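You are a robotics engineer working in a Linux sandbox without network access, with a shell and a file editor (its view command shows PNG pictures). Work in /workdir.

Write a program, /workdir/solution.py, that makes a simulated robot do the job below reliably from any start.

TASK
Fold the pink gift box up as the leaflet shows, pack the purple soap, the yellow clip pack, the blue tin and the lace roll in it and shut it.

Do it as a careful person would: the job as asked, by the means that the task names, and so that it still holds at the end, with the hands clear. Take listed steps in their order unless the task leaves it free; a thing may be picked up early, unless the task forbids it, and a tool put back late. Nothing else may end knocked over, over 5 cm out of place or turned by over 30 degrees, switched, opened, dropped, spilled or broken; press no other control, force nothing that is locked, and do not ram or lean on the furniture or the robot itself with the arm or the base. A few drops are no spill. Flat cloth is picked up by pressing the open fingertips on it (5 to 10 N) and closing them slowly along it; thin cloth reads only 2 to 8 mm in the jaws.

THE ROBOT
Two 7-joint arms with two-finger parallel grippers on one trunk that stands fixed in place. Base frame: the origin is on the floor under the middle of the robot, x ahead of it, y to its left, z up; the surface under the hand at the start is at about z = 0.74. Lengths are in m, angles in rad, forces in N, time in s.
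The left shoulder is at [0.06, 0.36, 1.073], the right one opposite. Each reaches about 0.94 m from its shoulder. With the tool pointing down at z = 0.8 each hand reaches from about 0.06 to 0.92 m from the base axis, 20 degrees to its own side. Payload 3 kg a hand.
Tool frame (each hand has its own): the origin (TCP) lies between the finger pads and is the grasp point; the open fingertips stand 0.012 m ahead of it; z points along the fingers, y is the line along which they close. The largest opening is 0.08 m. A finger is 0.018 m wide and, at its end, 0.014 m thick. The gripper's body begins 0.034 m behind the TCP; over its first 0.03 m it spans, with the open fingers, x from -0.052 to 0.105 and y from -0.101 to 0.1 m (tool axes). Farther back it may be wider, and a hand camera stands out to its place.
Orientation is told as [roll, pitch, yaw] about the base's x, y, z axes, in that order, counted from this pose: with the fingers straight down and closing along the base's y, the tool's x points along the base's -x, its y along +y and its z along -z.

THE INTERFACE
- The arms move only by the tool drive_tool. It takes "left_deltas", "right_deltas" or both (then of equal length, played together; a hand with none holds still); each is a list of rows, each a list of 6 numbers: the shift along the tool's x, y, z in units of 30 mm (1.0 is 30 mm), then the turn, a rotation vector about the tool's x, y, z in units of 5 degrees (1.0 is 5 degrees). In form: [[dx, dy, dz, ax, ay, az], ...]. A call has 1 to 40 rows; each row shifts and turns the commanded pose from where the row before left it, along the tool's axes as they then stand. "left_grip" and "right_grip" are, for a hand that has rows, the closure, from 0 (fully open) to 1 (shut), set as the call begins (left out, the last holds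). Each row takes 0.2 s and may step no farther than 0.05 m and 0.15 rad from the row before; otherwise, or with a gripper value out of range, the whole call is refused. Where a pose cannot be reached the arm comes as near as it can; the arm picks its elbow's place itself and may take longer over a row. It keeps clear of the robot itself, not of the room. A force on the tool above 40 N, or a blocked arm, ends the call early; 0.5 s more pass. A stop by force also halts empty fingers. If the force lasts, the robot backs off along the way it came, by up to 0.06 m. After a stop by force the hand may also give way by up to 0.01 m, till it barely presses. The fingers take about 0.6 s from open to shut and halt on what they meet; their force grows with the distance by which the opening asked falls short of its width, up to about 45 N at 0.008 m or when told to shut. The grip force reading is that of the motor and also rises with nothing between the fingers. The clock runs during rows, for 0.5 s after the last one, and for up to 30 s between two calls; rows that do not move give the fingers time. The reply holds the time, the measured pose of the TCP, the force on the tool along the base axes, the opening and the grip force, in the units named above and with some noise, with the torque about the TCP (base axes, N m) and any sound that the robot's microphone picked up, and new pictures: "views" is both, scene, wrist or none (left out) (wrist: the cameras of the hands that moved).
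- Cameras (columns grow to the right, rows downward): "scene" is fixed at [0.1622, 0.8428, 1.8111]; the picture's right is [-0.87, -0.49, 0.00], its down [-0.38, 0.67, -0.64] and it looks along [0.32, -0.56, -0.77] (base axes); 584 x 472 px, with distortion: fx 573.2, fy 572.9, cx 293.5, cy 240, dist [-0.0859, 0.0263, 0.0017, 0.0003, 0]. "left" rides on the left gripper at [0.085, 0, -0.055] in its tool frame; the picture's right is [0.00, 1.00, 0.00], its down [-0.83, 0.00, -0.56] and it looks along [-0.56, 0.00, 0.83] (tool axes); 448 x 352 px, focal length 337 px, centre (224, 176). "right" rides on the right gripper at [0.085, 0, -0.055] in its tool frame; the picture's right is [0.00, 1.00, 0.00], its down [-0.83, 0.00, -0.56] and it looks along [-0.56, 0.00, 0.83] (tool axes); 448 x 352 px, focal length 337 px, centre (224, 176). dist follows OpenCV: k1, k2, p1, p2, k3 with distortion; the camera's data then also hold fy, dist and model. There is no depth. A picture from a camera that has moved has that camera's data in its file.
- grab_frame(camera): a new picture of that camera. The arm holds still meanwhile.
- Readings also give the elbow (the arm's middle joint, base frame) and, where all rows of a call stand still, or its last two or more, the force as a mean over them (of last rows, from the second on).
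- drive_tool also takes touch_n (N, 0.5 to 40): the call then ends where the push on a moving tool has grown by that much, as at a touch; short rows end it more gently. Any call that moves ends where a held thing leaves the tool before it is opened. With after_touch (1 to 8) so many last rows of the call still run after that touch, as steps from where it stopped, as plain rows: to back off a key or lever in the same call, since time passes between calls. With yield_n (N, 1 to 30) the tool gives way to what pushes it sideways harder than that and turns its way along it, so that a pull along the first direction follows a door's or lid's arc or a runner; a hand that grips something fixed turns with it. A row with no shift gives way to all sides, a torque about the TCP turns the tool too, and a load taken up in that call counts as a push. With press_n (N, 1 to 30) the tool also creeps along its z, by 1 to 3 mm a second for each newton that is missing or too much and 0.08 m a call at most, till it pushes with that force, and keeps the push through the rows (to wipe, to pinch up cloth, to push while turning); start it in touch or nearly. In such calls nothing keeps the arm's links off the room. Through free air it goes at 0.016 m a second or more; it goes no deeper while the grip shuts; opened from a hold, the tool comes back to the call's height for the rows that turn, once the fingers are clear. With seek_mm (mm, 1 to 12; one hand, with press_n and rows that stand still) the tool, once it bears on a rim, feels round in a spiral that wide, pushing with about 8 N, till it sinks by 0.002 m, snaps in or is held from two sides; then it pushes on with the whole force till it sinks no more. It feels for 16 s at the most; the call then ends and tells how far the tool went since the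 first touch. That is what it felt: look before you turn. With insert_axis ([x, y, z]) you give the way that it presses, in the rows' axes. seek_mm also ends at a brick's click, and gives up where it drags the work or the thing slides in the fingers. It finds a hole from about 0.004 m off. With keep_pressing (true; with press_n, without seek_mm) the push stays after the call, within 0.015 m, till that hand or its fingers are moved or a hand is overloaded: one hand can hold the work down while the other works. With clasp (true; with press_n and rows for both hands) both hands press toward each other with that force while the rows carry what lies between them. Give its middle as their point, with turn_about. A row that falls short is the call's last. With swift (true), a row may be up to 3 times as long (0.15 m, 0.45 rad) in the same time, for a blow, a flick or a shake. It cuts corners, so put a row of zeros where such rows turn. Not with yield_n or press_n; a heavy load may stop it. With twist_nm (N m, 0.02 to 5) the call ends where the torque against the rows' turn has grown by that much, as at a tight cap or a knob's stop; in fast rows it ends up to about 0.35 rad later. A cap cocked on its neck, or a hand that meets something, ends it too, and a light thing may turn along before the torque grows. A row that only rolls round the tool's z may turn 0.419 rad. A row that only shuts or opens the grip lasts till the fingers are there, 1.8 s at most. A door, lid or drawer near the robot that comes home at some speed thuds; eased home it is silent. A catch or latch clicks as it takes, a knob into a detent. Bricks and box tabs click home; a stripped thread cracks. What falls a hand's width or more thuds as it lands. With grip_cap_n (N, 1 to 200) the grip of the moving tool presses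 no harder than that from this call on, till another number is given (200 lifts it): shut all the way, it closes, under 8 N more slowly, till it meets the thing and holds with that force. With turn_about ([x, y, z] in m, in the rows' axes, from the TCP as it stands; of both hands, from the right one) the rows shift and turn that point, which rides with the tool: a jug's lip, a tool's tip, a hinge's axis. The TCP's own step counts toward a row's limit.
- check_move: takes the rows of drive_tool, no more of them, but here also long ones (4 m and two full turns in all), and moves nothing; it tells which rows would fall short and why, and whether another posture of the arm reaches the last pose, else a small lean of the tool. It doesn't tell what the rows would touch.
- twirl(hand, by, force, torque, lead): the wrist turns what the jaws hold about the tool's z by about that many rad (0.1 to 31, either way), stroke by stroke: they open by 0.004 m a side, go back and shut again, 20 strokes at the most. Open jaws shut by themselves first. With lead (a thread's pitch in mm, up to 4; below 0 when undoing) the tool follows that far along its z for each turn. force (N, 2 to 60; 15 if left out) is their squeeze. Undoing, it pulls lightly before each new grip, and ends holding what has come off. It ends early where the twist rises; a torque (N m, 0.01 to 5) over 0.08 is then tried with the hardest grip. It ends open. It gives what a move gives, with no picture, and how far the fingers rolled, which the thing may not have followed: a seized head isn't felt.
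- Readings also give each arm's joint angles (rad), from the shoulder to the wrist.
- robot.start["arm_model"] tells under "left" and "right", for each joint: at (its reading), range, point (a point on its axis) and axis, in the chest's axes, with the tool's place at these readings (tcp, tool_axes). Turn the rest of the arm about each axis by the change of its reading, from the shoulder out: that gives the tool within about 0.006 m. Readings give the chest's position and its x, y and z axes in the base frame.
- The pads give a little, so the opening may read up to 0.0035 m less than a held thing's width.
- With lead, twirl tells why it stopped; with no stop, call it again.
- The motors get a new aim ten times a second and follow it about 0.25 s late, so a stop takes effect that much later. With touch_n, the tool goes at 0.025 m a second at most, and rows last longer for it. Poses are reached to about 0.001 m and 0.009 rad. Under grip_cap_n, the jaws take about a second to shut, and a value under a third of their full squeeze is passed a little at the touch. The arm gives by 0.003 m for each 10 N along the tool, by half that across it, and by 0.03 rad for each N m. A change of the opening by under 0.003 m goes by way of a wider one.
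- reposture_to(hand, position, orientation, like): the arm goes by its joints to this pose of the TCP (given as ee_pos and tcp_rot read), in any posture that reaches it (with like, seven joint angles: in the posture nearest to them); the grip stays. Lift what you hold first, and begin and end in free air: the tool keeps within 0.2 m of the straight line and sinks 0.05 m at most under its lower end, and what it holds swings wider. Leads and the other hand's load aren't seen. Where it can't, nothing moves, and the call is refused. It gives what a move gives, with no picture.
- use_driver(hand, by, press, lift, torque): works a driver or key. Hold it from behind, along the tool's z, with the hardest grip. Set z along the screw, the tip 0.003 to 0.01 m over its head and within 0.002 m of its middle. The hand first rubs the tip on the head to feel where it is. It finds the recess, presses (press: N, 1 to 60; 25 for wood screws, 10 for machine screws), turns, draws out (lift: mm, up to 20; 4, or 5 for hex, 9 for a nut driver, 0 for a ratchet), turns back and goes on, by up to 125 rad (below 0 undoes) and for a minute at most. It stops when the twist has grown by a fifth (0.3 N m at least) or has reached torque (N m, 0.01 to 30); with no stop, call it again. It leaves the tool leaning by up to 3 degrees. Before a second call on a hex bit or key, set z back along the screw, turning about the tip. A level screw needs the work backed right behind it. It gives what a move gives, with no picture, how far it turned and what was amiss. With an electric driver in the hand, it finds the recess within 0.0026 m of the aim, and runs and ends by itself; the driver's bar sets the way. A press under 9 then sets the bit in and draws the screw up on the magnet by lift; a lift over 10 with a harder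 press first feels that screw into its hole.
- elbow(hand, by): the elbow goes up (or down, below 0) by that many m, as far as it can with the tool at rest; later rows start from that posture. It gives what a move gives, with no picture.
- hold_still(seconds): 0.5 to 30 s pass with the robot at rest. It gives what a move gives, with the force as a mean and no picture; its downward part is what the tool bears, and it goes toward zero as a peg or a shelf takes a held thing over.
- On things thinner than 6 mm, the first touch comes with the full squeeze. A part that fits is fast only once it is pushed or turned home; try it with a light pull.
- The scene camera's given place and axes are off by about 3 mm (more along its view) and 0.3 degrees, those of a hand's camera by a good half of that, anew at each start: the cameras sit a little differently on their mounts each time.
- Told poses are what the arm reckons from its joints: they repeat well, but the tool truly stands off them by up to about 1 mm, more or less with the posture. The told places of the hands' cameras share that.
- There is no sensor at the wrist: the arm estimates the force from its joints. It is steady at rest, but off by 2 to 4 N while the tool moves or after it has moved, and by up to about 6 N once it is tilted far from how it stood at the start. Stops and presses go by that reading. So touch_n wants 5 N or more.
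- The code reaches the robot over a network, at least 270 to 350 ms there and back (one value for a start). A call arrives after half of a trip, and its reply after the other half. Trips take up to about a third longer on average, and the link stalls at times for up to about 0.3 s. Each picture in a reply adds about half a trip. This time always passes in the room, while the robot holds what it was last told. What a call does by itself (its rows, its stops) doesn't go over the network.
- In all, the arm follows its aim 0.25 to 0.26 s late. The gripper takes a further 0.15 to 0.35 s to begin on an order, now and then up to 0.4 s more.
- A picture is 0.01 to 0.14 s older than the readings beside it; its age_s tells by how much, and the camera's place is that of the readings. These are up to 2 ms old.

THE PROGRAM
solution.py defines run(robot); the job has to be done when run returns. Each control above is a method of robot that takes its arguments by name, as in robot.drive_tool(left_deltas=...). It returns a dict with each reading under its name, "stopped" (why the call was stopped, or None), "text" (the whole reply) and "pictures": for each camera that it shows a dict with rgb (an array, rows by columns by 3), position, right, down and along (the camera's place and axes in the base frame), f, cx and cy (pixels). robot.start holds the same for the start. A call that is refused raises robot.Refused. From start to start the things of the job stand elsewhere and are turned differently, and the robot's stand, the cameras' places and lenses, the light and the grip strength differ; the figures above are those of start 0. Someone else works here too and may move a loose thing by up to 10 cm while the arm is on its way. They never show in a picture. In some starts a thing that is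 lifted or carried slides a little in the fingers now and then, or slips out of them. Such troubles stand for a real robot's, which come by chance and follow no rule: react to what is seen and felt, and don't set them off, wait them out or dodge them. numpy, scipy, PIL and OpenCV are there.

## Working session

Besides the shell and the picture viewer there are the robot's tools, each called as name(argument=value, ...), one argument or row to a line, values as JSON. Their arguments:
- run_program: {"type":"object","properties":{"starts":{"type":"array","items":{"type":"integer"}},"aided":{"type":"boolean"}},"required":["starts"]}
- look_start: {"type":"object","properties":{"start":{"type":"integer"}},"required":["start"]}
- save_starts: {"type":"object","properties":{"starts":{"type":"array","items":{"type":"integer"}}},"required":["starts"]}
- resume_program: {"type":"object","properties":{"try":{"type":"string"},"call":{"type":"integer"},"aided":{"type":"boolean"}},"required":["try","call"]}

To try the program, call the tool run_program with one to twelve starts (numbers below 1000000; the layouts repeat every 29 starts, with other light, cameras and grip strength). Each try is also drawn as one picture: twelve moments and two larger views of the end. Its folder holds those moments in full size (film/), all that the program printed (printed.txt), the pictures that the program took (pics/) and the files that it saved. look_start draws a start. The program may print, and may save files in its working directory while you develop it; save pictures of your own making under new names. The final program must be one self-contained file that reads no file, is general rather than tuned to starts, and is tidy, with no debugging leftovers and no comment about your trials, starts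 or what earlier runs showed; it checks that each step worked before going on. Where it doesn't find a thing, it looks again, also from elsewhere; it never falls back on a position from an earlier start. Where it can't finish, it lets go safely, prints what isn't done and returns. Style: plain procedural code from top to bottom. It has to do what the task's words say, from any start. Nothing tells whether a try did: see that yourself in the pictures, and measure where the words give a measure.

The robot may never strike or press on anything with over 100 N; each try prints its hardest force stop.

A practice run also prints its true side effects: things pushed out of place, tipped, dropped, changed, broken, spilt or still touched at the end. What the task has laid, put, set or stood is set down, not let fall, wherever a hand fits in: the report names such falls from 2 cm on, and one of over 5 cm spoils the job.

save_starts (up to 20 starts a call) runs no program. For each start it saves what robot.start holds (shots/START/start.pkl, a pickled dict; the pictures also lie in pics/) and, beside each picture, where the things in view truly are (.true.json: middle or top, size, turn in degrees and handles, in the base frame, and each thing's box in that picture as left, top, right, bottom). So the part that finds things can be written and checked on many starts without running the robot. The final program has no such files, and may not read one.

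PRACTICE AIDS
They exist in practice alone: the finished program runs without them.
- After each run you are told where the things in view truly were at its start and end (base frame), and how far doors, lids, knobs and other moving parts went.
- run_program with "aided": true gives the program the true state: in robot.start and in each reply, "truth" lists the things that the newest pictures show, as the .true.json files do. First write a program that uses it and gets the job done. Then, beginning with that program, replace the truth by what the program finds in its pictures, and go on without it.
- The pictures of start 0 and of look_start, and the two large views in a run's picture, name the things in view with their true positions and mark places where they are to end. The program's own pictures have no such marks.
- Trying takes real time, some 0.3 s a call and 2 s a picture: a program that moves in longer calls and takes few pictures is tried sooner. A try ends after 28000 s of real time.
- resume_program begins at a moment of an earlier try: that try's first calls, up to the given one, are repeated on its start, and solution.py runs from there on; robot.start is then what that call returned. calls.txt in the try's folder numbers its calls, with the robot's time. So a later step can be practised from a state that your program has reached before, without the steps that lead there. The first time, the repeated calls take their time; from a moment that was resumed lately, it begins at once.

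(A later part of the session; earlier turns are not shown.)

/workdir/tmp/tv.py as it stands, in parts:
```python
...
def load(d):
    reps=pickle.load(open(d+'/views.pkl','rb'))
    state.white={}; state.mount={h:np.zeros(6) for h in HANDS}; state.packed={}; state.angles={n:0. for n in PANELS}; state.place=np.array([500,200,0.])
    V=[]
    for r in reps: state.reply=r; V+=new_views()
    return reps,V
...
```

```bash
cd /workdir && grep -h "short" runs/076_start*/log.txt | grep -v "^while\|^on the way\|joint 5, 6 at its end (1 is at the shoulder); short by 0.0[0-3]" | cut -c1-300 | sed 's/(1 is at the shoulder)//; s/out of reach, approached as far as the arm can//' | head -50; grep STOP runs/076_start*/log.txt | cut -c6-200
python3 - <<'EOF'
import pickle,numpy as np
np.set_printoptions(precision=2,suppress=True,linewidth=200)
r=pickle.load(open('shots/0/start.pkl','rb')); m=r['arm_model']['left']
print(m.keys() if isinstance(m,dict) else type(m))
for j in m['joints']: print(j)
print({k:v for k,v in m.items() if k!='joints'})
for s,v in ((14,6),(14,7),(26,8),(26,9)):
    st=pickle.load(open(f'runs/076_start{s}/v{v:03d}.pkl','rb'))['state']; r=st['reply']
    print(s,v,r['left_joint angles'],r['left_ee_pos'],r['left_tcp_rot'],r['left_elbow'])
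EOF
```

```text
82 CHECK 1.7s 16 left hand would fall short: row 10, 11, 12, 13, 14, 15 (row 10: the arm would meet the other arm; short by 0.008 m and 0.175 rad; another posture of the arm rea
83 CHECK 1.6s 16 left hand would fall short: row 10, 11, 12, 13, 14, 15 (row 10: the arm would meet the other arm; short by 0.01 m and 0.209 rad; another posture of the arm reac
192 CHECK 1.0s 13 left hand would fall short: row 10 (row 10: the arm would meet the other arm; short by 0.011 m and 0.087 rad; another posture of the arm reaches the last pose)
316 t=955 l[  0.2 -56.4  91.9] F[ 0  1 -1] o49 left hand : row 1 (row 1: joint 6 at its end ; short by 0.006 m and 0.0 rad)
34 CHECK 1.0s 12 left hand would fall short: row 1, 2, 3, 4 (row 1: joint 5, 6 at its end ; short by 0.08 m and 0.017 rad; another posture of the arm reach
35 CHECK 3.2s 12 left hand would fall short: row 1, 2, 3, 4 (row 1: joint 5, 6 at its end ; short by 0.08 m and 0.017 rad; another posture of the arm reach
36 CHECK 0.6s 12 left hand would fall short: row 1, 2, 3, 4, 12 (row 1: joint 5, 6 at its end ; short by 0.08 m and 0.017 rad; another posture of the arm r
37 CHECK 1.0s 12 left hand would fall short: row 1, 2, 3, 4 (row 1: joint 5, 6 at its end ; short by 0.08 m and 0.017 rad; another posture of the arm reach
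38 CHECK 1.1s 12 left hand would fall short: row 1, 2, 3, 4 (row 1: joint 5, 6 at its end ; short by 0.08 m and 0.017 rad; another posture of the arm reach
39 CHECK 0.9s 12 left hand would fall short: row 1, 2, 3 (row 1: joint 5, 6 at its end ; short by 0.08 m and 0.017 rad; another posture of the arm reaches 
40 CHECK 0.8s 12 left hand would fall short: row 1, 2, 3 (row 1: joint 5, 6 at its end ; short by 0.08 m and 0.017 rad; another posture of the arm reaches 
41 CHECK 0.5s 12 left hand would fall short: row 1, 2, 3, 4 (row 1: joint 5, 6 at its end ; short by 0.08 m and 0.017 rad; another posture of the arm reach
42 CHECK 1.1s 12 left hand would fall short: row 1, 2, 3, 4 (row 1: joint 5, 6 at its end ; short by 0.08 m and 0.017 rad; another posture of the arm reach
43 CHECK 1.6s 12 left hand would fall short: row 1, 2, 3, 4 (row 1: joint 5, 6 at its end ; short by 0.08 m and 0.017 rad; another posture of the arm reach
44 CHECK 0.6s 12 left hand would fall short: row 1, 2, 3, 4 (row 1: joint 5, 6 at its end ; short by 0.08 m and 0.017 rad; another posture of the arm reach
45 CHECK 0.5s 12 left hand would fall short: row 1, 2, 3, 4 (row 1: joint 5, 6 at its end ; short by 0.08 m and 0.017 rad; another posture of the arm reach
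46 CHECK 0.6s 13 left hand would fall short: row 1, 2, 3 (row 1: joint 5, 6 at its end ; short by 0.08 m and 0.017 rad; another posture of the arm reaches 
47 CHECK 0.5s 12 left hand would fall short: row 1, 2, 3, 4 (row 1: joint 5, 6 at its end ; short by 0.08 m and 0.017 rad; another posture of the arm reach
48 CHECK 1.1s 12 left hand would fall short: row 1, 2, 3, 4 (row 1: joint 5, 6 at its end ; short by 0.08 m and 0.017 rad; another posture of the arm reach
49 CHECK 0.7s 12 left hand would fall short: row 1, 2, 3, 4, 12 (row 1: joint 5, 6 at its end ; short by 0.08 m and 0.017 rad; another posture of the arm r
50 CHECK 0.6s 13 left hand would fall short: row 1, 2, 3 (row 1: joint 5, 6 at its end ; short by 0.08 m and 0.017 rad; another posture of the arm reaches 
51 CHECK 0.7s 12 left hand would fall short: row 1, 2, 3, 4 (row 1: joint 5, 6 at its end ; short by 0.08 m and 0.017 rad; another posture of the arm reach
52 CHECK 0.5s 12 left hand would fall short: row 1, 2, 3, 4, 12 (row 1: joint 5, 6 at its end ; short by 0.08 m and 0.017 rad; another posture of the arm r
53 CHECK 0.5s 12 left hand would fall short: row 1, 2, 3, 4, 5, 12 (row 1: joint 5, 6 at its end ; short by 0.08 m and 0.017 rad; another posture of the ar
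54 CHECK 0.7s 12 left hand would fall short: row 1, 2, 3, 4, 12 (row 1: joint 5, 6 at its end ; short by 0.08 m and 0.017 rad; another posture of the arm r
55 CHECK 0.5s 12 left hand would fall short: row 1, 2, 3, 4, 5, 12 (row 1: joint 5, 6 at its end ; short by 0.08 m and 0.017 rad; another posture of the ar
56 CHECK 0.7s 12 left hand would fall short: row 1, 2, 3, 4, 5, 6, 7, 8, 9, 10, 11, 12 (row 1: joint 5, 6 at its end ; short by 0.08 m and 0.017 rad; anoth
57 CHECK 0.6s 12 left hand would fall short: row 1, 2, 3, 4 (row 1: joint 5, 6 at its end ; short by 0.08 m and 0.017 rad; another posture of the arm reach
58 CHECK 0.5s 12 left hand would fall short: row 1, 2, 3, 4 (row 1: joint 5, 6 at its end ; short by 0.08 m and 0.017 rad; another posture of the arm reach
59 CHECK 0.5s 12 left hand would fall short: row 1, 2, 3, 4, 12 (row 1: joint 5, 6 at its end ; short by 0.08 m and 0.017 rad; another posture of the arm r
68 CHECK 0.8s 12 left hand would fall short: row 1, 2, 3, 4 (row 1: joint 5, 6 at its end ; short by 0.049 m and 0.017 rad; another posture of the arm reac
69 CHECK 0.4s 12 left hand would fall short: row 1, 2, 3, 4 (row 1: joint 5, 6 at its end ; short by 0.049 m and 0.017 rad; another posture of the arm reac
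70 CHECK 0.5s 12 left hand would fall short: row 1, 2, 3, 4, 12 (row 1: joint 5, 6 at its end ; short by 0.049 m and 0.017 rad; another posture of the arm 
71 CHECK 0.9s 12 left hand would fall short: row 1, 2, 3, 4 (row 1: joint 5, 6 at its end ; short by 0.049 m and 0.017 rad; another posture of the arm reac
72 CHECK 0.5s 12 left hand would fall short: row 1, 2, 3 (row 1: joint 5, 6 at its end ; short by 0.049 m and 0.017 rad; another posture of the arm reaches
73 CHECK 0.6s 12 left hand would fall short: row 1, 2, 3, 4 (row 1: joint 5, 6 at its end ; short by 0.049 m and 0.017 rad; another posture of the arm reac
74 CHECK 1.1s 12 left hand would fall short: row 1, 2, 3, 4 (row 1: joint 5, 6 at its end ; short by 0.049 m and 0.017 rad; another posture of the arm reac
75 CHECK 0.5s 12 left hand would fall short: row 1, 2, 3, 4 (row 1: joint 5, 6 at its end ; short by 0.049 m and 0.017 rad; another posture of the arm reac
76 CHECK 0.6s 12 left hand would fall short: row 1, 2, 3, 4 (row 1: joint 5, 6 at its end ; short by 0.049 m and 0.017 rad; another posture of the arm reac
77 CHECK 0.5s 12 left hand would fall short: row 1, 2, 3, 4 (row 1: joint 5, 6 at its end ; short by 0.049 m and 0.017 rad; another posture of the arm reac
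78 CHECK 0.6s 12 left hand would fall short: row 1, 2, 3, 4 (row 1: joint 5, 6 at its end ; short by 0.049 m and 0.017 rad; another posture of the arm reac
79 CHECK 0.5s 12 left hand would fall short: row 1, 2, 3, 4, 12 (row 1: joint 5, 6 at its end ; short by 0.049 m and 0.017 rad; another posture of the arm 
80 CHECK 0.5s 12 left hand would fall short: row 1, 2, 3, 4, 12 (row 1: joint 5, 6 at its end ; short by 0.049 m and 0.017 rad; another posture of the arm 
81 CHECK 0.4s 12 left hand would fall short: row 1, 2, 3, 4, 5, 12 (row 1: joint 5, 6 at its end ; short by 0.049 m and 0.017 rad; another posture of the a
82 CHECK 0.5s 12 left hand would fall short: row 1, 2, 3, 4, 5, 12 (row 1: joint 5, 6 at its end ; short by 0.049 m and 0.017 rad; another posture of the a
83 CHECK 0.8s 12 left hand would fall short: row 1, 2, 3, 4, 5, 6, 7, 8, 9, 10, 11, 12 (row 1: joint 5, 6 at its end ; short by 0.049 m and 0.017 rad; anot
84 CHECK 0.5s 12 left hand would fall short: row 1, 2, 3, 4 (row 1: joint 5, 6 at its end ; short by 0.049 m and 0.017 rad; another posture of the arm reac
85 CHECK 0.5s 12 left hand would fall short: row 1, 2, 3, 4 (row 1: joint 5, 6 at its end ; short by 0.049 m and 0.017 rad; another posture of the arm reac
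86 CHECK 0.4s 12 left hand would fall short: row 1, 2, 3, 4, 12 (row 1: joint 5, 6 at its end ; short by 0.049 m and 0.017 rad; another posture of the arm 
212 t=674 l[-99.7 202.5  50.8] F[1 1 0] o60 r[ 91.3 -49.7  58.4] F[ 2 -2 -1] o40 right hand : row 2 (row 2: joint 6 at its end ; short by 0.005 m and 0.0 rad)
076_start1/log.txt:235 t=748 l[-143.4  191.5    0.6] F[-1  1  2] o5 STOP stopped in row 8 (left hand): the force on the tool passed its limit at 40 N (the readings are from after the stop); the c
076_start1/log.txt:311 t=976 r[307.3 -21.1  25.8] F[0 3 1] o66 STOP stopped in row 5 (right hand): the force on the tool changed by as much as was asked; the commanded pose now lies on the row's 
076_start12/log.txt:30 t=95 l[-143.5   -0.3   26.4] F[-1  1  0] o5 STOP stopped in row 3 (right hand): the force on the tool passed its limit at 40 N (the readings are from after the stop); the c
076_start15/log.txt:184 t=557 l[-143.3  191.9    0.9] F[ 0 -1  0] o5 STOP stopped in row 8 (left hand): the force on the tool passed its limit at 40 N (the readings are from after the stop); the 
076_start15/log.txt:195 t=586 l[-138.2  191.8    0.6] F[0 0 1] o4 STOP stopped in row 13 (left hand): the force on the tool passed its limit at 40 N (the readings are from after the stop); the co
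076_start15/log.txt:281 t=850 l[33.   6.5 11.2] F[-3  0  0] o39/12 STOP stopped in row 13 (left hand): the force on the tool changed by as much as was asked; the commanded pose now lies on the ro
076_start15/log.txt:304 t=918 l[-31.9  26.7  11.1] F[ 0 -1  2] o47/14 STOP stopped in row 13 (left hand): the force on the tool changed by as much as was asked; the commanded pose now lies on the
076_start4/log.txt:341 t=1063 r[ 4.5  8.3 11.1] F[0 1 1] o66/14 STOP stopped in row 13 (right hand): the force on the tool changed by as much as was asked; the commanded pose now lies on the row'
076_start7/log.txt:43 t=147 l[-156.4   40.6    0.6] F[1 1 0] o4 STOP stopped in row 10 (left hand): the force on the tool passed its limit at 40 N (the readings are from after the stop); the comm
076_start8/log.txt:287 t=862 l[32.9  6.  10.8] F[ 0 -1 -2] o39/14 STOP stopped in row 13 (left hand): the force on the tool changed by as much as was asked; the commanded pose now lies on the row
076_start8/log.txt:331 t=989 l[141.3 -90.1  94.3] F[1 0 0] o26 r[ 486.  -352.4  260.3] F[-2  2  0] o80 STOP stopped in row 8 (left hand): the held thing left the tool; the commanded pose is now t
dict_keys(['at', 'range', 'point', 'axis', 'slides', 'tcp', 'tool_axes'])Traceback (most recent call last):
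  File "<stdin>", line 5, in <module>
KeyError: 'joints'
```

```bash
cd /workdir && wc -l src/*.py && cat src/p1.py
```

```text
  103 src/dbg.py
   23 src/gather.py
  275 src/p1.py
  468 src/p2.py
  299 src/p3.py
  254 src/p4.py
  334 src/p5.py
   28 src/p9.py
 1784 total
"""Fold the pink gift box, pack the four goods in it and shut it.

Lengths are in mm and angles in degrees. Poses are 4 x 4 matrices. The box frame has its origin
on the table under the middle of the base, u along the front wall, v toward the lid and z up.
Card springs back, so each crease is set by folding it too far and holding it there.
"""
import re
from types import SimpleNamespace

import cv2
import numpy as np
from scipy.optimize import least_squares
from scipy.spatial.transform import Rotation

HANDS = ("left", "right")
SIDE_OF = {"left": 1, "right": -1}
TABLE_Z = 740.0
TABLE_DEPTH = 505.0     # from the table's front edge to the leaflet and the trays
SAFE_Z = 190.0          # fingertips this high over the table pass over everything
NEARLY_SHUT = 4.0
TRIES = 5

state = SimpleNamespace()


class Trouble(Exception):
    """A move or a look did not go as it should; the step may be tried again."""


class Unfinished(Exception):
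    """A step has failed for good."""


# ---------------------------------------------------------------- geometry

def sin(angle):
    return np.sin(np.radians(angle))


def cos(angle):
    return np.cos(np.radians(angle))


def wrap(angle):
    return (angle + 180) % 360 - 180


def frame(position=(0, 0, 0), turn=(0, 0, 0)):
    """A pose from a position and a rotation vector."""
    pose = np.eye(4)
    pose[:3, :3] = cv2.Rodrigues(np.radians(np.array(turn, float)))[0]
    pose[:3, 3] = position
    return pose


def on_table(place):
    """The frame of a thing that lies at (x, y, yaw); also for an array of such places."""
    x, y, yaw = np.moveaxis(np.asarray(place, float), -1, 0)
    c, s, zero = cos(yaw), sin(yaw), 0 * yaw
    rows = [[c, -s, zero, x], [s, c, zero, y], [zero, zero, zero + 1, zero + TABLE_Z], [zero, zero, zero, zero + 1]]
    return np.moveaxis(np.array(rows), (0, 1), (-2, -1))


def turned_about(point, turn):
    return frame(point, turn) @ frame(-np.array(point, float))


def apply(pose, points):
    return np.asarray(points, float) @ pose[:3, :3].T + pose[:3, 3]


def turn_of(pose):
    return Rotation.from_matrix(pose[:3, :3]).as_rotvec(degrees=True)


def tip(u, v, z, yaw=0, pitch=0, roll=0, at=(0, 0)):
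    """The tool pose that puts the point `at` of the fingertips' plane at (u, v, z)."""
    pose = frame((u, v, z))
    lean = Rotation.from_euler("xyz", [roll, pitch, yaw], degrees=True)
    pose[:3, :3] = lean.as_matrix() @ np.diag([-1.0, 1.0, -1.0])
    return pose @ frame((-at[0], -at[1], -12))


def mirrored(pose, s):
    """The same tool pose on the box's other side, if s is -1."""
    return np.diag([s, 1, 1, 1]) @ pose @ np.diag([1, s, 1, 1])


def pressing(pose, force):
    """The pose to ask for, so that the arm's give leaves a blocked tool at `pose` with this force (N)."""
    return pose @ frame(pose[:3, :3].T @ force * (0.2, 0.2, 0.36))


def lifted(pose, by):
    return frame((0, 0, by)) @ pose


def fingertip(pose):
    return pose[..., :3, 3] + 12 * pose[..., :3, 2]


def heading(hand, pose):
    """The tool's yaw, counted the way round that the wrist can take."""
    x, z = pose[..., :3, 0], pose[..., :3, 2]
    level = x[..., :2] + z[..., :2] * x[..., 2:] / (1 - z[..., 2:])
    yaw = np.degrees(np.arctan2(-level[..., 1], -level[..., 0]))
    return easy_heading(hand, pose) + wrap(yaw - easy_heading(hand, pose))


def easy_heading(hand, pose):
    """The yaw at which the last joint is in the middle of its range."""
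    arm = pose[..., :3, 3] - 210 * pose[..., :3, 2] - shoulder(hand)
    return np.degrees(np.arctan2(arm[..., 1], arm[..., 0])) - 45 * SIDE_OF[hand]


def shoulder(hand):
    return np.array([60.0, 360.0 * SIDE_OF[hand], 1073.0])


# ---------------------------------------------------------------- moving the hands

def tool_pose(hand):
    roll, pitch, yaw = np.degrees(state.reply[hand + "_tcp_rot"])
    pose = tip(0, 0, 0, yaw, pitch, roll)
    pose[:3, 3] = np.array(state.reply[hand + "_ee_pos"]) * 1000
    return pose


def opening(hand):
    return state.reply[hand + "_opening"] * 1000


def rows_needed(hand, start, end, step):
    swing = heading(hand, end) - heading(hand, start)
    lean = turn_of(np.linalg.inv(start) @ frame(turn=(0, 0, -swing)) @ end)
    way = np.linalg.norm(end[:3, 3] - start[:3, 3])
    return int(np.ceil(max(way / step, (abs(swing) + np.linalg.norm(lean)) / 7.8, 1) - 1e-6))


def poses_between(hand, start, end, count):
    swing = heading(hand, end) - heading(hand, start)
    lean = turn_of(np.linalg.inv(start) @ frame(turn=(0, 0, -swing)) @ end)
    poses = []
    for part in np.linspace(0, 1, count + 1)[1:]:
        pose = frame(turn=(0, 0, swing * part)) @ start @ frame(turn=lean * part)
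        pose[:3, 3] = start[:3, 3] + part * (end[:3, 3] - start[:3, 3])
        poses.append(pose)
    return poses


def rows_along(track):
    steps = [np.linalg.inv(a) @ b for a, b in zip(track, track[1:])]
    return [(one[:3, 3] / 30).tolist() + (turn_of(one) / 5).tolist() for one in steps]


def drive(paths, step=40, rest=0, openings=None, pictures=False, **options):
    """Lead hands together through poses of the base frame; a hand with [] only holds still."""
    paths = {hand: way if isinstance(way, list) else [way] for hand, way in paths.items()}
    tracks = {hand: [state.aim[hand]] for hand in paths}
    for index in range(max(len(way) for way in paths.values())):
        ends = {hand: way[index] if index < len(way) else tracks[hand][-1] for hand, way in paths.items()}
        count = max(rows_needed(hand, tracks[hand][-1], ends[hand], step) for hand in paths)
        for hand in paths:
            tracks[hand] += poses_between(hand, tracks[hand][-1], ends[hand], count)
    ahead = {hand: track[1:] + track[-1:] * rest for hand, track in tracks.items()}
    for hand, width in (openings or {}).items():
        options[hand + "_grip"] = float(np.clip(1 - width / 80, 0, 1))
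        state.pinching[hand] = width == 0
        options.setdefault("grip_cap_n", 200)
    while count := max(map(len, ahead.values())):
        rows = {hand + "_deltas": rows_along([state.aim[hand]] + way[:40]) for hand, way in ahead.items()}
        try:
            state.reply = state.robot.drive_tool(views="wrist" if pictures and count <= 40 else "none", **rows, **options)
        except state.robot.Refused as refusal:
            raise Trouble(f"a move was refused: {refusal}")
        state.clicks += sum(line.count("click") for line in state.reply["text"].splitlines() if "heard" in line)
        trouble = state.reply["stopped"] or ("out of reach" in state.reply["text"] and "an arm fell short")
        for hand, way in ahead.items():
            state.aim[hand] = way[:40][-1]
            miss = np.linalg.inv(state.aim[hand]) @ tool_pose(hand)
            if np.linalg.norm(miss[:3, 3]) > 16 or np.linalg.norm(turn_of(miss)) > 5:
                trouble = trouble or f"the {hand} arm fell short"
        played = 40
        if trouble:
            state.aim = {hand: tool_pose(hand) for hand in HANDS}
            loose = re.search(r"row (\d+) \((left|right) hand\): the held thing left", trouble)
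            if not loose or state.pinching[loose[2]]:
                raise Trouble(trouble)
            played = max(1, int(loose[1]) - 1)      # card has slid out of jaws that only guided it
        ahead = {hand: way[played:] for hand, way in ahead.items()}


def zero_drift():
    """Rows are relative, so in free air tell each arm outright where it is meant to be."""
    for hand in HANDS:
        aim = state.aim[hand]
        turn = Rotation.from_matrix(aim[:3, :3] @ np.diag([-1.0, 1.0, -1.0])).as_euler("xyz")
        try:
            state.reply = state.robot.reposture_to(hand=hand, position=(aim[:3, 3] / 1000).tolist(),
                                                   orientation=turn.tolist(), like=state.reply[hand + "_joint angles"])
        except state.robot.Refused:
            state.aim[hand] = tool_pose(hand)


def box_frame():
    return on_table(state.place)


def move(paths, **options):
    """Like drive, with poses of the box frame."""
    box = box_frame()
    drive({hand: [box @ pose for pose in way] if isinstance(way, list) else box @ way
           for hand, way in paths.items()}, **options)


def set_openings(openings, rest=3, **options):
    drive({hand: [] for hand in openings}, rest=rest, openings=openings, **options)


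def wait(seconds):
    state.reply = state.robot.hold_still(seconds=seconds)


def let_go():
    """Open what pinches and draw both hands back out of the work."""
    for _ in range(3):
        try:
            if any(state.pinching.values()):
                set_openings({hand: opening(hand) + 24 for hand in HANDS if state.pinching[hand]})
            low = [hand for hand in HANDS if fingertip(state.aim[hand])[2] < TABLE_Z + SAFE_Z - 5]
            if low:
                backed = {hand: state.aim[hand] @ frame((0, 0, -45)) for hand in low}
                drive({hand: [pose, raised(pose)] for hand, pose in backed.items()}, step=15)
            return
        except Trouble as trouble:
            print("while letting go:", trouble)


def raised(pose):
    return lifted(pose, max(0, TABLE_Z + SAFE_Z - fingertip(pose)[2]))


def spread(poses):
    """Both hands' poses, drawn apart along y till each can turn freely."""
    def outmost(hand):
        wrist = poses[hand][:3, 3] - 150 * poses[hand][:3, 2]
        return min(SIDE_OF[hand] * poses[hand][1, 3], SIDE_OF[hand] * wrist[1])
    lack = max(0, 290 - outmost("left") - outmost("right"))
    return {hand: frame((0, SIDE_OF[hand] * lack / 2, 0)) @ poses[hand] for hand in HANDS}


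def stages_to(targets):
    """Both hands' poses on the way up, apart, across and down to these targets."""
    here = {hand: raised(state.aim[hand]) for hand in HANDS}
    there = {hand: raised(targets[hand]) for hand in HANDS}
    return [here, spread(here), spread(there), there, targets]


def travel(targets, **options):
    stages = stages_to(targets)
    drive({hand: [stage[hand] for stage in stages] for hand in HANDS}, step=45, **options)


def can_follow(stages):
    """Ask the robot whether its arms could go through these pairs of poses."""
    tracks = {hand: [state.aim[hand]] for hand in HANDS}
    for stage in stages:
        count = max(1 + int(abs(heading(hand, stage[hand]) - heading(hand, tracks[hand][-1])) / 100) for hand in HANDS)
        for hand in HANDS:
            tracks[hand] += poses_between(hand, tracks[hand][-1], stage[hand], count)
    try:
        reply = state.robot.check_move(**{hand + "_deltas": rows_along(tracks[hand][:41]) for hand in HANDS})
    except state.robot.Refused:
        return True
    return "short" not in reply["text"]
```

```bash
cd /workdir && cat src/p3.py
```

```text
# ---------------------------------------------------------------- looking

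def footprint():
    """Points round the outside of the box as it is folded now, in the box frame."""
    frames = panel_frames((0, 0, 0), state.angles)
    corners = np.vstack([apply(pose, outline(name, CARD / 2))[:, :2] for name, pose in frames.items()])
    hull = cv2.convexHull(corners.astype(np.float32))[:, 0]
    return np.vstack([np.linspace(a, b, int(np.linalg.norm(b - a) / 30) + 1, endpoint=False)
                      for a, b in zip(hull, np.roll(hull, -1, 0))])


def box_middle():
    rim = footprint()
    return apply(box_frame(), (*(rim.min(0) + rim.max(0)) / 2, 0))[:2]


def photograph(poses):
    """Pictures from these poses or, if the arms can't get there, from where they have stopped."""
    try:
        travel(poses, rest=2, pictures=True, openings={hand: 80 for hand in HANDS})
    except Trouble as trouble:
        print("on the way to a look:", trouble)
        set_openings({hand: 80 for hand in HANDS}, pictures=True)
    return new_views()


def facing_poses(x, y, height=220):
    """Both hands over the table, their cameras looking at (x, y) from either side."""
    x = np.clip(x, 400, 620)
    return {hand: tip(x, y + s * 170, TABLE_Z + height, -90 * s) for hand, s in SIDE_OF.items()}


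def locate(views, choices=()):
    """Find the box and the angles of its creased panels in these pictures; False if they don't fit."""
    fit(views, reaches=(10, 6))
    if mismatch(views) > 0.015:
        search(views, state.place[2] + np.arange(-24, 25, 4))
        fit(views, reaches=(10, 6))
    scan(views, choices)
    fit(views, state.creased)
    for turns in (np.arange(-24, 25, 4), np.arange(-180, 180, 6)):
        if mismatch(views) > 0.025:
            search(views, state.place[2] + turns)
            fit(views, reaches=(10, 6))
            scan(views, choices)
            for name in state.creased:
                scan(views, [{name: angle} for angle in range(0, 121, 12)])
            fit(views, state.creased)
    return mismatch(views) < 0.04


def look(choices=()):
    """Measure the box from above with both hands' cameras."""
    for height in (220, 300, 380, 240):
        middle = box_middle()
        found = locate(photograph(facing_poses(*middle, height)), choices)
        if found and np.linalg.norm(box_middle() - middle) < 50:
            return
    raise Unfinished("the box could not be made out")


def survey():
    """Find the table's edge, the board and the flat box, and learn how the cameras sit."""
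    for x, y in ((540, 0), (480, -60), (600, 60), (540, 0)):
        views = photograph({"left": tip(x, 480 + y, 1140, -90), "right": tip(x, -300 + y / 2, 1090, 90, 12)})
        state.edge = find_table_edge(views)
        search(views, range(-180, 180, 5))
        fit(views)
        if mismatch(views) > 0.05 or not map_obstacles(views):
            continue
        x, y = box_middle()
        views += photograph(facing_poses(x, y))
        views += photograph({hand: tip(np.clip(x - 60, 370, 540), y + s * 150, TABLE_Z + 250)
                             for hand, s in SIDE_OF.items()})
        fit(views, calibrate=True)
        if max(mismatch([view]) for view in views[2:]) < 0.02:
            return
        state.mount = {hand: np.zeros(6) for hand in HANDS}
    raise Unfinished("the flat box or the goods were not found")


# ---------------------------------------------------------------- where to work on the box

FEEL_DEPTH = 2.5


def go(paths, hold=0, feel=None, unless=bool, **options):
    """One move of a step: poses of the box frame for each hand, and the seconds to stay after it.

    With feel, that hand ends the move on the table, and its later heights count from there.
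    The move is left out if unless() is true when its turn comes.
    """
    paths = {hand: way if isinstance(way, list) else [way] for hand, way in paths.items()}
    return SimpleNamespace(paths=paths, hold=hold, feel=feel, unless=unless, options=options)


def excess(values):
    """By how much the greatest of each row of values is over 0."""
    return np.maximum(values, 0).max(-1)


def room_at(points):
    cells = (points[..., 1::-1] - MAP_CORNER[::-1]) / MAP_CELL
    return sample(state.room, np.clip(cells, 0, np.array(state.room.shape[::-1]) - 1))


def box_trouble(boxes, margin=0):
    """How badly the box would lie in these frames: near the board or the leaflet, or off the table."""
    points = footprint() @ np.swapaxes(boxes[:, :2, :2], 1, 2) + boxes[:, None, :2, 3]
    return (2 * excess(state.margin + margin - room_at(points)) + 2 * excess(points[..., 0] - state.edge - TABLE_DEPTH)
            + excess(200 - points[..., 0]) + np.maximum(0, state.edge + 60 - boxes[:, 0, 3]))


def hand_trouble(hand, poses):
    """How badly a hand would do in each row of poses: out of reach, or near what it must not touch."""
    axis, tips = poses[..., :3, 2], fingertip(poses)
    wrist = poses[..., :3, 3] - 210 * axis
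    arm = wrist - shoulder(hand)
    along = (arm * axis).sum(-1)
    reach = np.hypot(along, np.linalg.norm(arm - along[..., None] * axis, axis=-1) - 88)
    twist = np.abs(heading(hand, poses) - easy_heading(hand, poses))
    ends = np.array([(0, 103, -34), (0, -103, -34), (107, 0, -52), (0, 0, 12)], float)
    ends = ends @ np.swapaxes(poses[..., :3, :3], -1, -2) + poses[..., None, :3, 3]
    beyond = (ends[..., 0] - 0.3 * (ends[..., 2] - TABLE_Z)).max(-1) - state.edge - TABLE_DEPTH
    height = tips[..., 2] - TABLE_Z
    return (excess(reach - 675) + 0.02 * reach.max(-1) - 12 + excess(260 - reach) + excess(300 - wrist[..., 0])
            + 2 * excess(twist - 140) + 2 * excess(beyond) + 2 * excess((40 - room_at(tips)) * (height < 35))
            + excess((state.edge + 18 - tips[..., 0]) * (height < 1)))


def arms_trouble(poses):
    """How near each wrist comes to the other arm, seen from above, in each row of pairs of poses."""
    wrists = {hand: (pose[..., :3, 3] - 230 * pose[..., :3, 2])[..., :2] for hand, pose in poses.items()}
    trouble = 0
    for hand, other in (HANDS, HANDS[::-1]):
        arm, wrist = wrists[other] - shoulder(other)[:2], wrists[hand] - shoulder(other)[:2]
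        part = (arm * wrist).sum(-1) / (arm * arm).sum(-1)
        aside = SIDE_OF[hand] * (arm[..., 0] * wrist[..., 1] - arm[..., 1] * wrist[..., 0]) / np.linalg.norm(arm, axis=-1)
        trouble = trouble + excess((175 - aside) * (part < 0.92))
    return trouble


def snapshots(moves):
    """The hands' poses at moments through a step, one for every few centimetres that a hand goes."""
    shots, now = [], {}
    for one in moves:
        for index in range(max(len(way) for way in one.paths.values())):
            now = dict(now, **{hand: way[index] for hand, way in one.paths.items() if index < len(way)})
            if not shots or max(np.abs((now[hand] - shots[-1][hand])[:3] * (100, 100, 100, 1)).max() for hand in now) > 35:
                shots.append(now)
        if one.hold or one.feel:
            shots.append(now)
    return shots


def step_trouble(moves, boxes):
    """How badly these moves would go with the box in each of these frames."""
    shots = snapshots(moves)
    poses = {hand: boxes[:, None] @ np.array([shot[hand] for shot in shots]) for hand in shots[0]}
    total = sum(hand_trouble(hand, poses[hand]) for hand in poses)
    return total + arms_trouble(poses) if len(poses) == 2 else total


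def rehearse(moves, place):
    """Whether the robot says that it could make these moves with the box at that place."""
    box = on_table(place)
    stages = [{hand: box @ shot[hand] if hand in shot else parked(hand) for hand in HANDS} for shot in snapshots(moves)]
    return can_follow(stages_to(stages[0])[1:] + stages[1:])


def ranked(ways, place):
    """The ways of doing a step at that place, with how badly each would go, the best first."""
    troubles = [step_trouble(moves, on_table(place)[None])[0] + 12 * sum(moves is one for one in state.tried)
                for moves in ways]
    return [(troubles[k], ways[k]) for k in np.argsort(troubles)]


def workable(ways, place, limit):
    """The best way that is under this limit of trouble and passes its rehearsal, if there is one."""
    return next((moves for trouble, moves in ranked(ways, place) if trouble < limit and rehearse(moves, place)), None)


def best_place(steps):
    """The place that suits the first of these steps, and as far as can be the others too."""
    places = np.stack(np.meshgrid(state.edge + np.arange(60, 300, 12), np.arange(-40, 380, 20),
                                  np.arange(-130, -40, 10), indexing="ij"), -1).reshape(-1, 3)
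    lying = box_trouble(on_table(places), 8)
    places, lying = places[lying < lying.min() + 25], lying[lying < lying.min() + 25]
    troubles = [np.min([step_trouble(moves, on_table(places)) for moves in ways], 0) for ways in steps]
    later = np.minimum(np.max(troubles, 0), 40) + 0.3 * np.minimum(np.mean(troubles, 0), 40)
    costs = 2 * (lying + troubles[0]) + later + 0.05 * np.abs(places[:, 2] + 90)
    first = places[costs.argmin()]
    for _ in range(10):
        best = costs.argmin()
        if workable(steps[0], places[best], troubles[0][best] + 10):
            return places[best]
        costs += 1000 * (np.abs(places - places[best]) < (20, 30, 15)).all(1)
    return first


def side_grip(s, v, z, yaw=90, out=0):
    """The pose for pinching a raised side as it stands."""
    lean = turned_about((s * 91.5, 0, CARD / 2), (0, s * (90 - state.angles[NAME_OF[s] + " side"]), 0))
    return lean @ tip(s * (91.5 + out), v, z, yaw)


def carry_to(target):
    """Pinch a raised side, slide the box to an open spot, turn it there and slide it to the target."""
    rim = footprint()
    centre = (rim.min(0) + rim.max(0)) / 2
    start, end = (np.array([*apply(on_table(place), (*centre, 0))[:2], place[2]]) for place in (state.place, target))
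    spots = [(x, y) for x in state.edge + np.arange(90, 340, 30) for y in np.arange(0, 460, 30)]
    routes, swing = [], wrap(end[2] - start[2])
    for turn in (swing, swing - 360 * np.sign(swing)):
        for spot in spots + [start[:2], end[:2]]:
            corners = [start, (*spot, start[2]), (*spot, start[2] + turn), (*end[:2], start[2] + turn)]
            routes.append(np.vstack([np.linspace(a, b, 12) for a, b in zip(corners, corners[1:])]))
    routes = np.array(routes)
    boxes = on_table(routes) @ frame((*-centre, 0))
    lying = box_trouble(boxes.reshape(-1, 4, 4)).reshape(boxes.shape[:2])
    costs = 2 * lying.max(1) + lying.mean(1) + 0.02 * np.linalg.norm(np.diff(routes, axis=1), axis=2).sum(1)
    grips = [(hand, s, yaw) for hand in HANDS for s in NAME_OF if state.angles[NAME_OF[s] + " side"] > 55
             for yaw in ((90, 270) if state.angles["back wall"] < 15 else (90,))]
    if not grips:
        return
    costs = np.array([costs + 2 * hand_trouble(hand, boxes @ side_grip(s, 0, 28, yaw)) for hand, s, yaw in grips])
    which, route = np.unravel_index(costs.argmin(), costs.shape)
    hand, s, yaw = grips[which]
    grip = side_grip(s, 0, 28, yaw)
    perform([go({hand: side_grip(s, 0, 90, yaw)}, openings={hand: 40}), go({hand: grip}, step=20),
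             go({hand: grip}, openings={hand: 0}, rest=4)], spots=routes[route])
    way = [box @ frame((0, 0, 1.5)) @ grip for box in boxes[route, [0, 11, *range(13, 24), 35]]]
    way = [pose for k, pose in enumerate(way) if k == 0 or not np.allclose(pose, way[k - 1])]
    try:
        drive({hand: way + [boxes[route, -1] @ grip]}, step=16, rest=1)
    finally:
        held = state.aim[hand] @ np.linalg.inv(grip)
        state.place = np.array([*held[:2, 3], np.degrees(np.arctan2(held[1, 0], held[0, 0]))])
    perform([go({hand: grip}, openings={hand: 30}, rest=2), go({hand: side_grip(s, 0, 80, yaw)}, step=20)], hover=False)


def parked(hand, *spots):
    """A pose that faces the box, out of the way of the other hand's work on it and at these spots."""
    s = SIDE_OF[hand]
    y = s * (360 + max(s * spot[1] for spot in (box_middle(), *spots)))
    return tip(450, np.clip(y, -480, 640), TABLE_Z + 260, -90 * s, -12)


def perform(moves, hover=True, spots=()):
    """Play a step's moves; after the first, which only hovers, see that the box is still in its place."""
    if hover:
        zero_drift()
        first, moves = moves[0], moves[1:]
        poses = {hand: box_frame() @ first.paths[hand][0] if hand in first.paths else parked(hand, *spots)
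                 for hand in HANDS}
        travel(poses, rest=2, pictures=True, **first.options)
        views, place = [view for view in new_views() if view.hand in first.paths], state.place
        fit(views, reaches=(8, 4), give=0.5)
        shifted, state.place = np.linalg.norm((state.place - place) * (1, 1, 2)) > 4, place
        if shifted or mismatch(views) > 0.06:
            raise Trouble("the box is not where it was")
    level = {hand: 0.0 for hand in HANDS}
    for one in moves:
        if one.unless():
            continue
        move({hand: [frame((0, 0, level[hand])) @ pose for pose in way] for hand, way in one.paths.items()},
             **one.options)
        if one.feel:
            held_up = tool_pose(one.feel)[2, 3] - state.aim[one.feel][2, 3]
            level[one.feel] = np.clip(held_up - FEEL_DEPTH, -1, 1.5)
        if one.hold:
            wait(one.hold)


def choose_way(steps, carrying):
    """The way to do the first of these steps; the box is moved first if it lies badly for that."""
    ways = steps[0]
    moves = workable(ways, state.place, 15 - box_trouble(box_frame()[None])[0])
    if moves is None and carrying and max(state.angles["left side"], state.angles["right side"]) > 55:
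        place = best_place(steps)
        if np.abs(wrap(place[2] - state.place[2])) > 4 or np.linalg.norm(place[:2] - state.place[:2]) > 8:
            carry_to(place)
            look()
    return moves or workable(ways, state.place, 80) or ranked(ways, state.place)[0][1]


def attempt(name, steps, carrying=True):
    """Choose a way to do the first of these steps and play it; False if that broke off."""
    try:
        moves = choose_way(steps, carrying)
        state.tried.append(moves)
        perform(moves)
        return True
    except Trouble as trouble:
        print(f"{name}: {trouble}")
        let_go()
        return False
```

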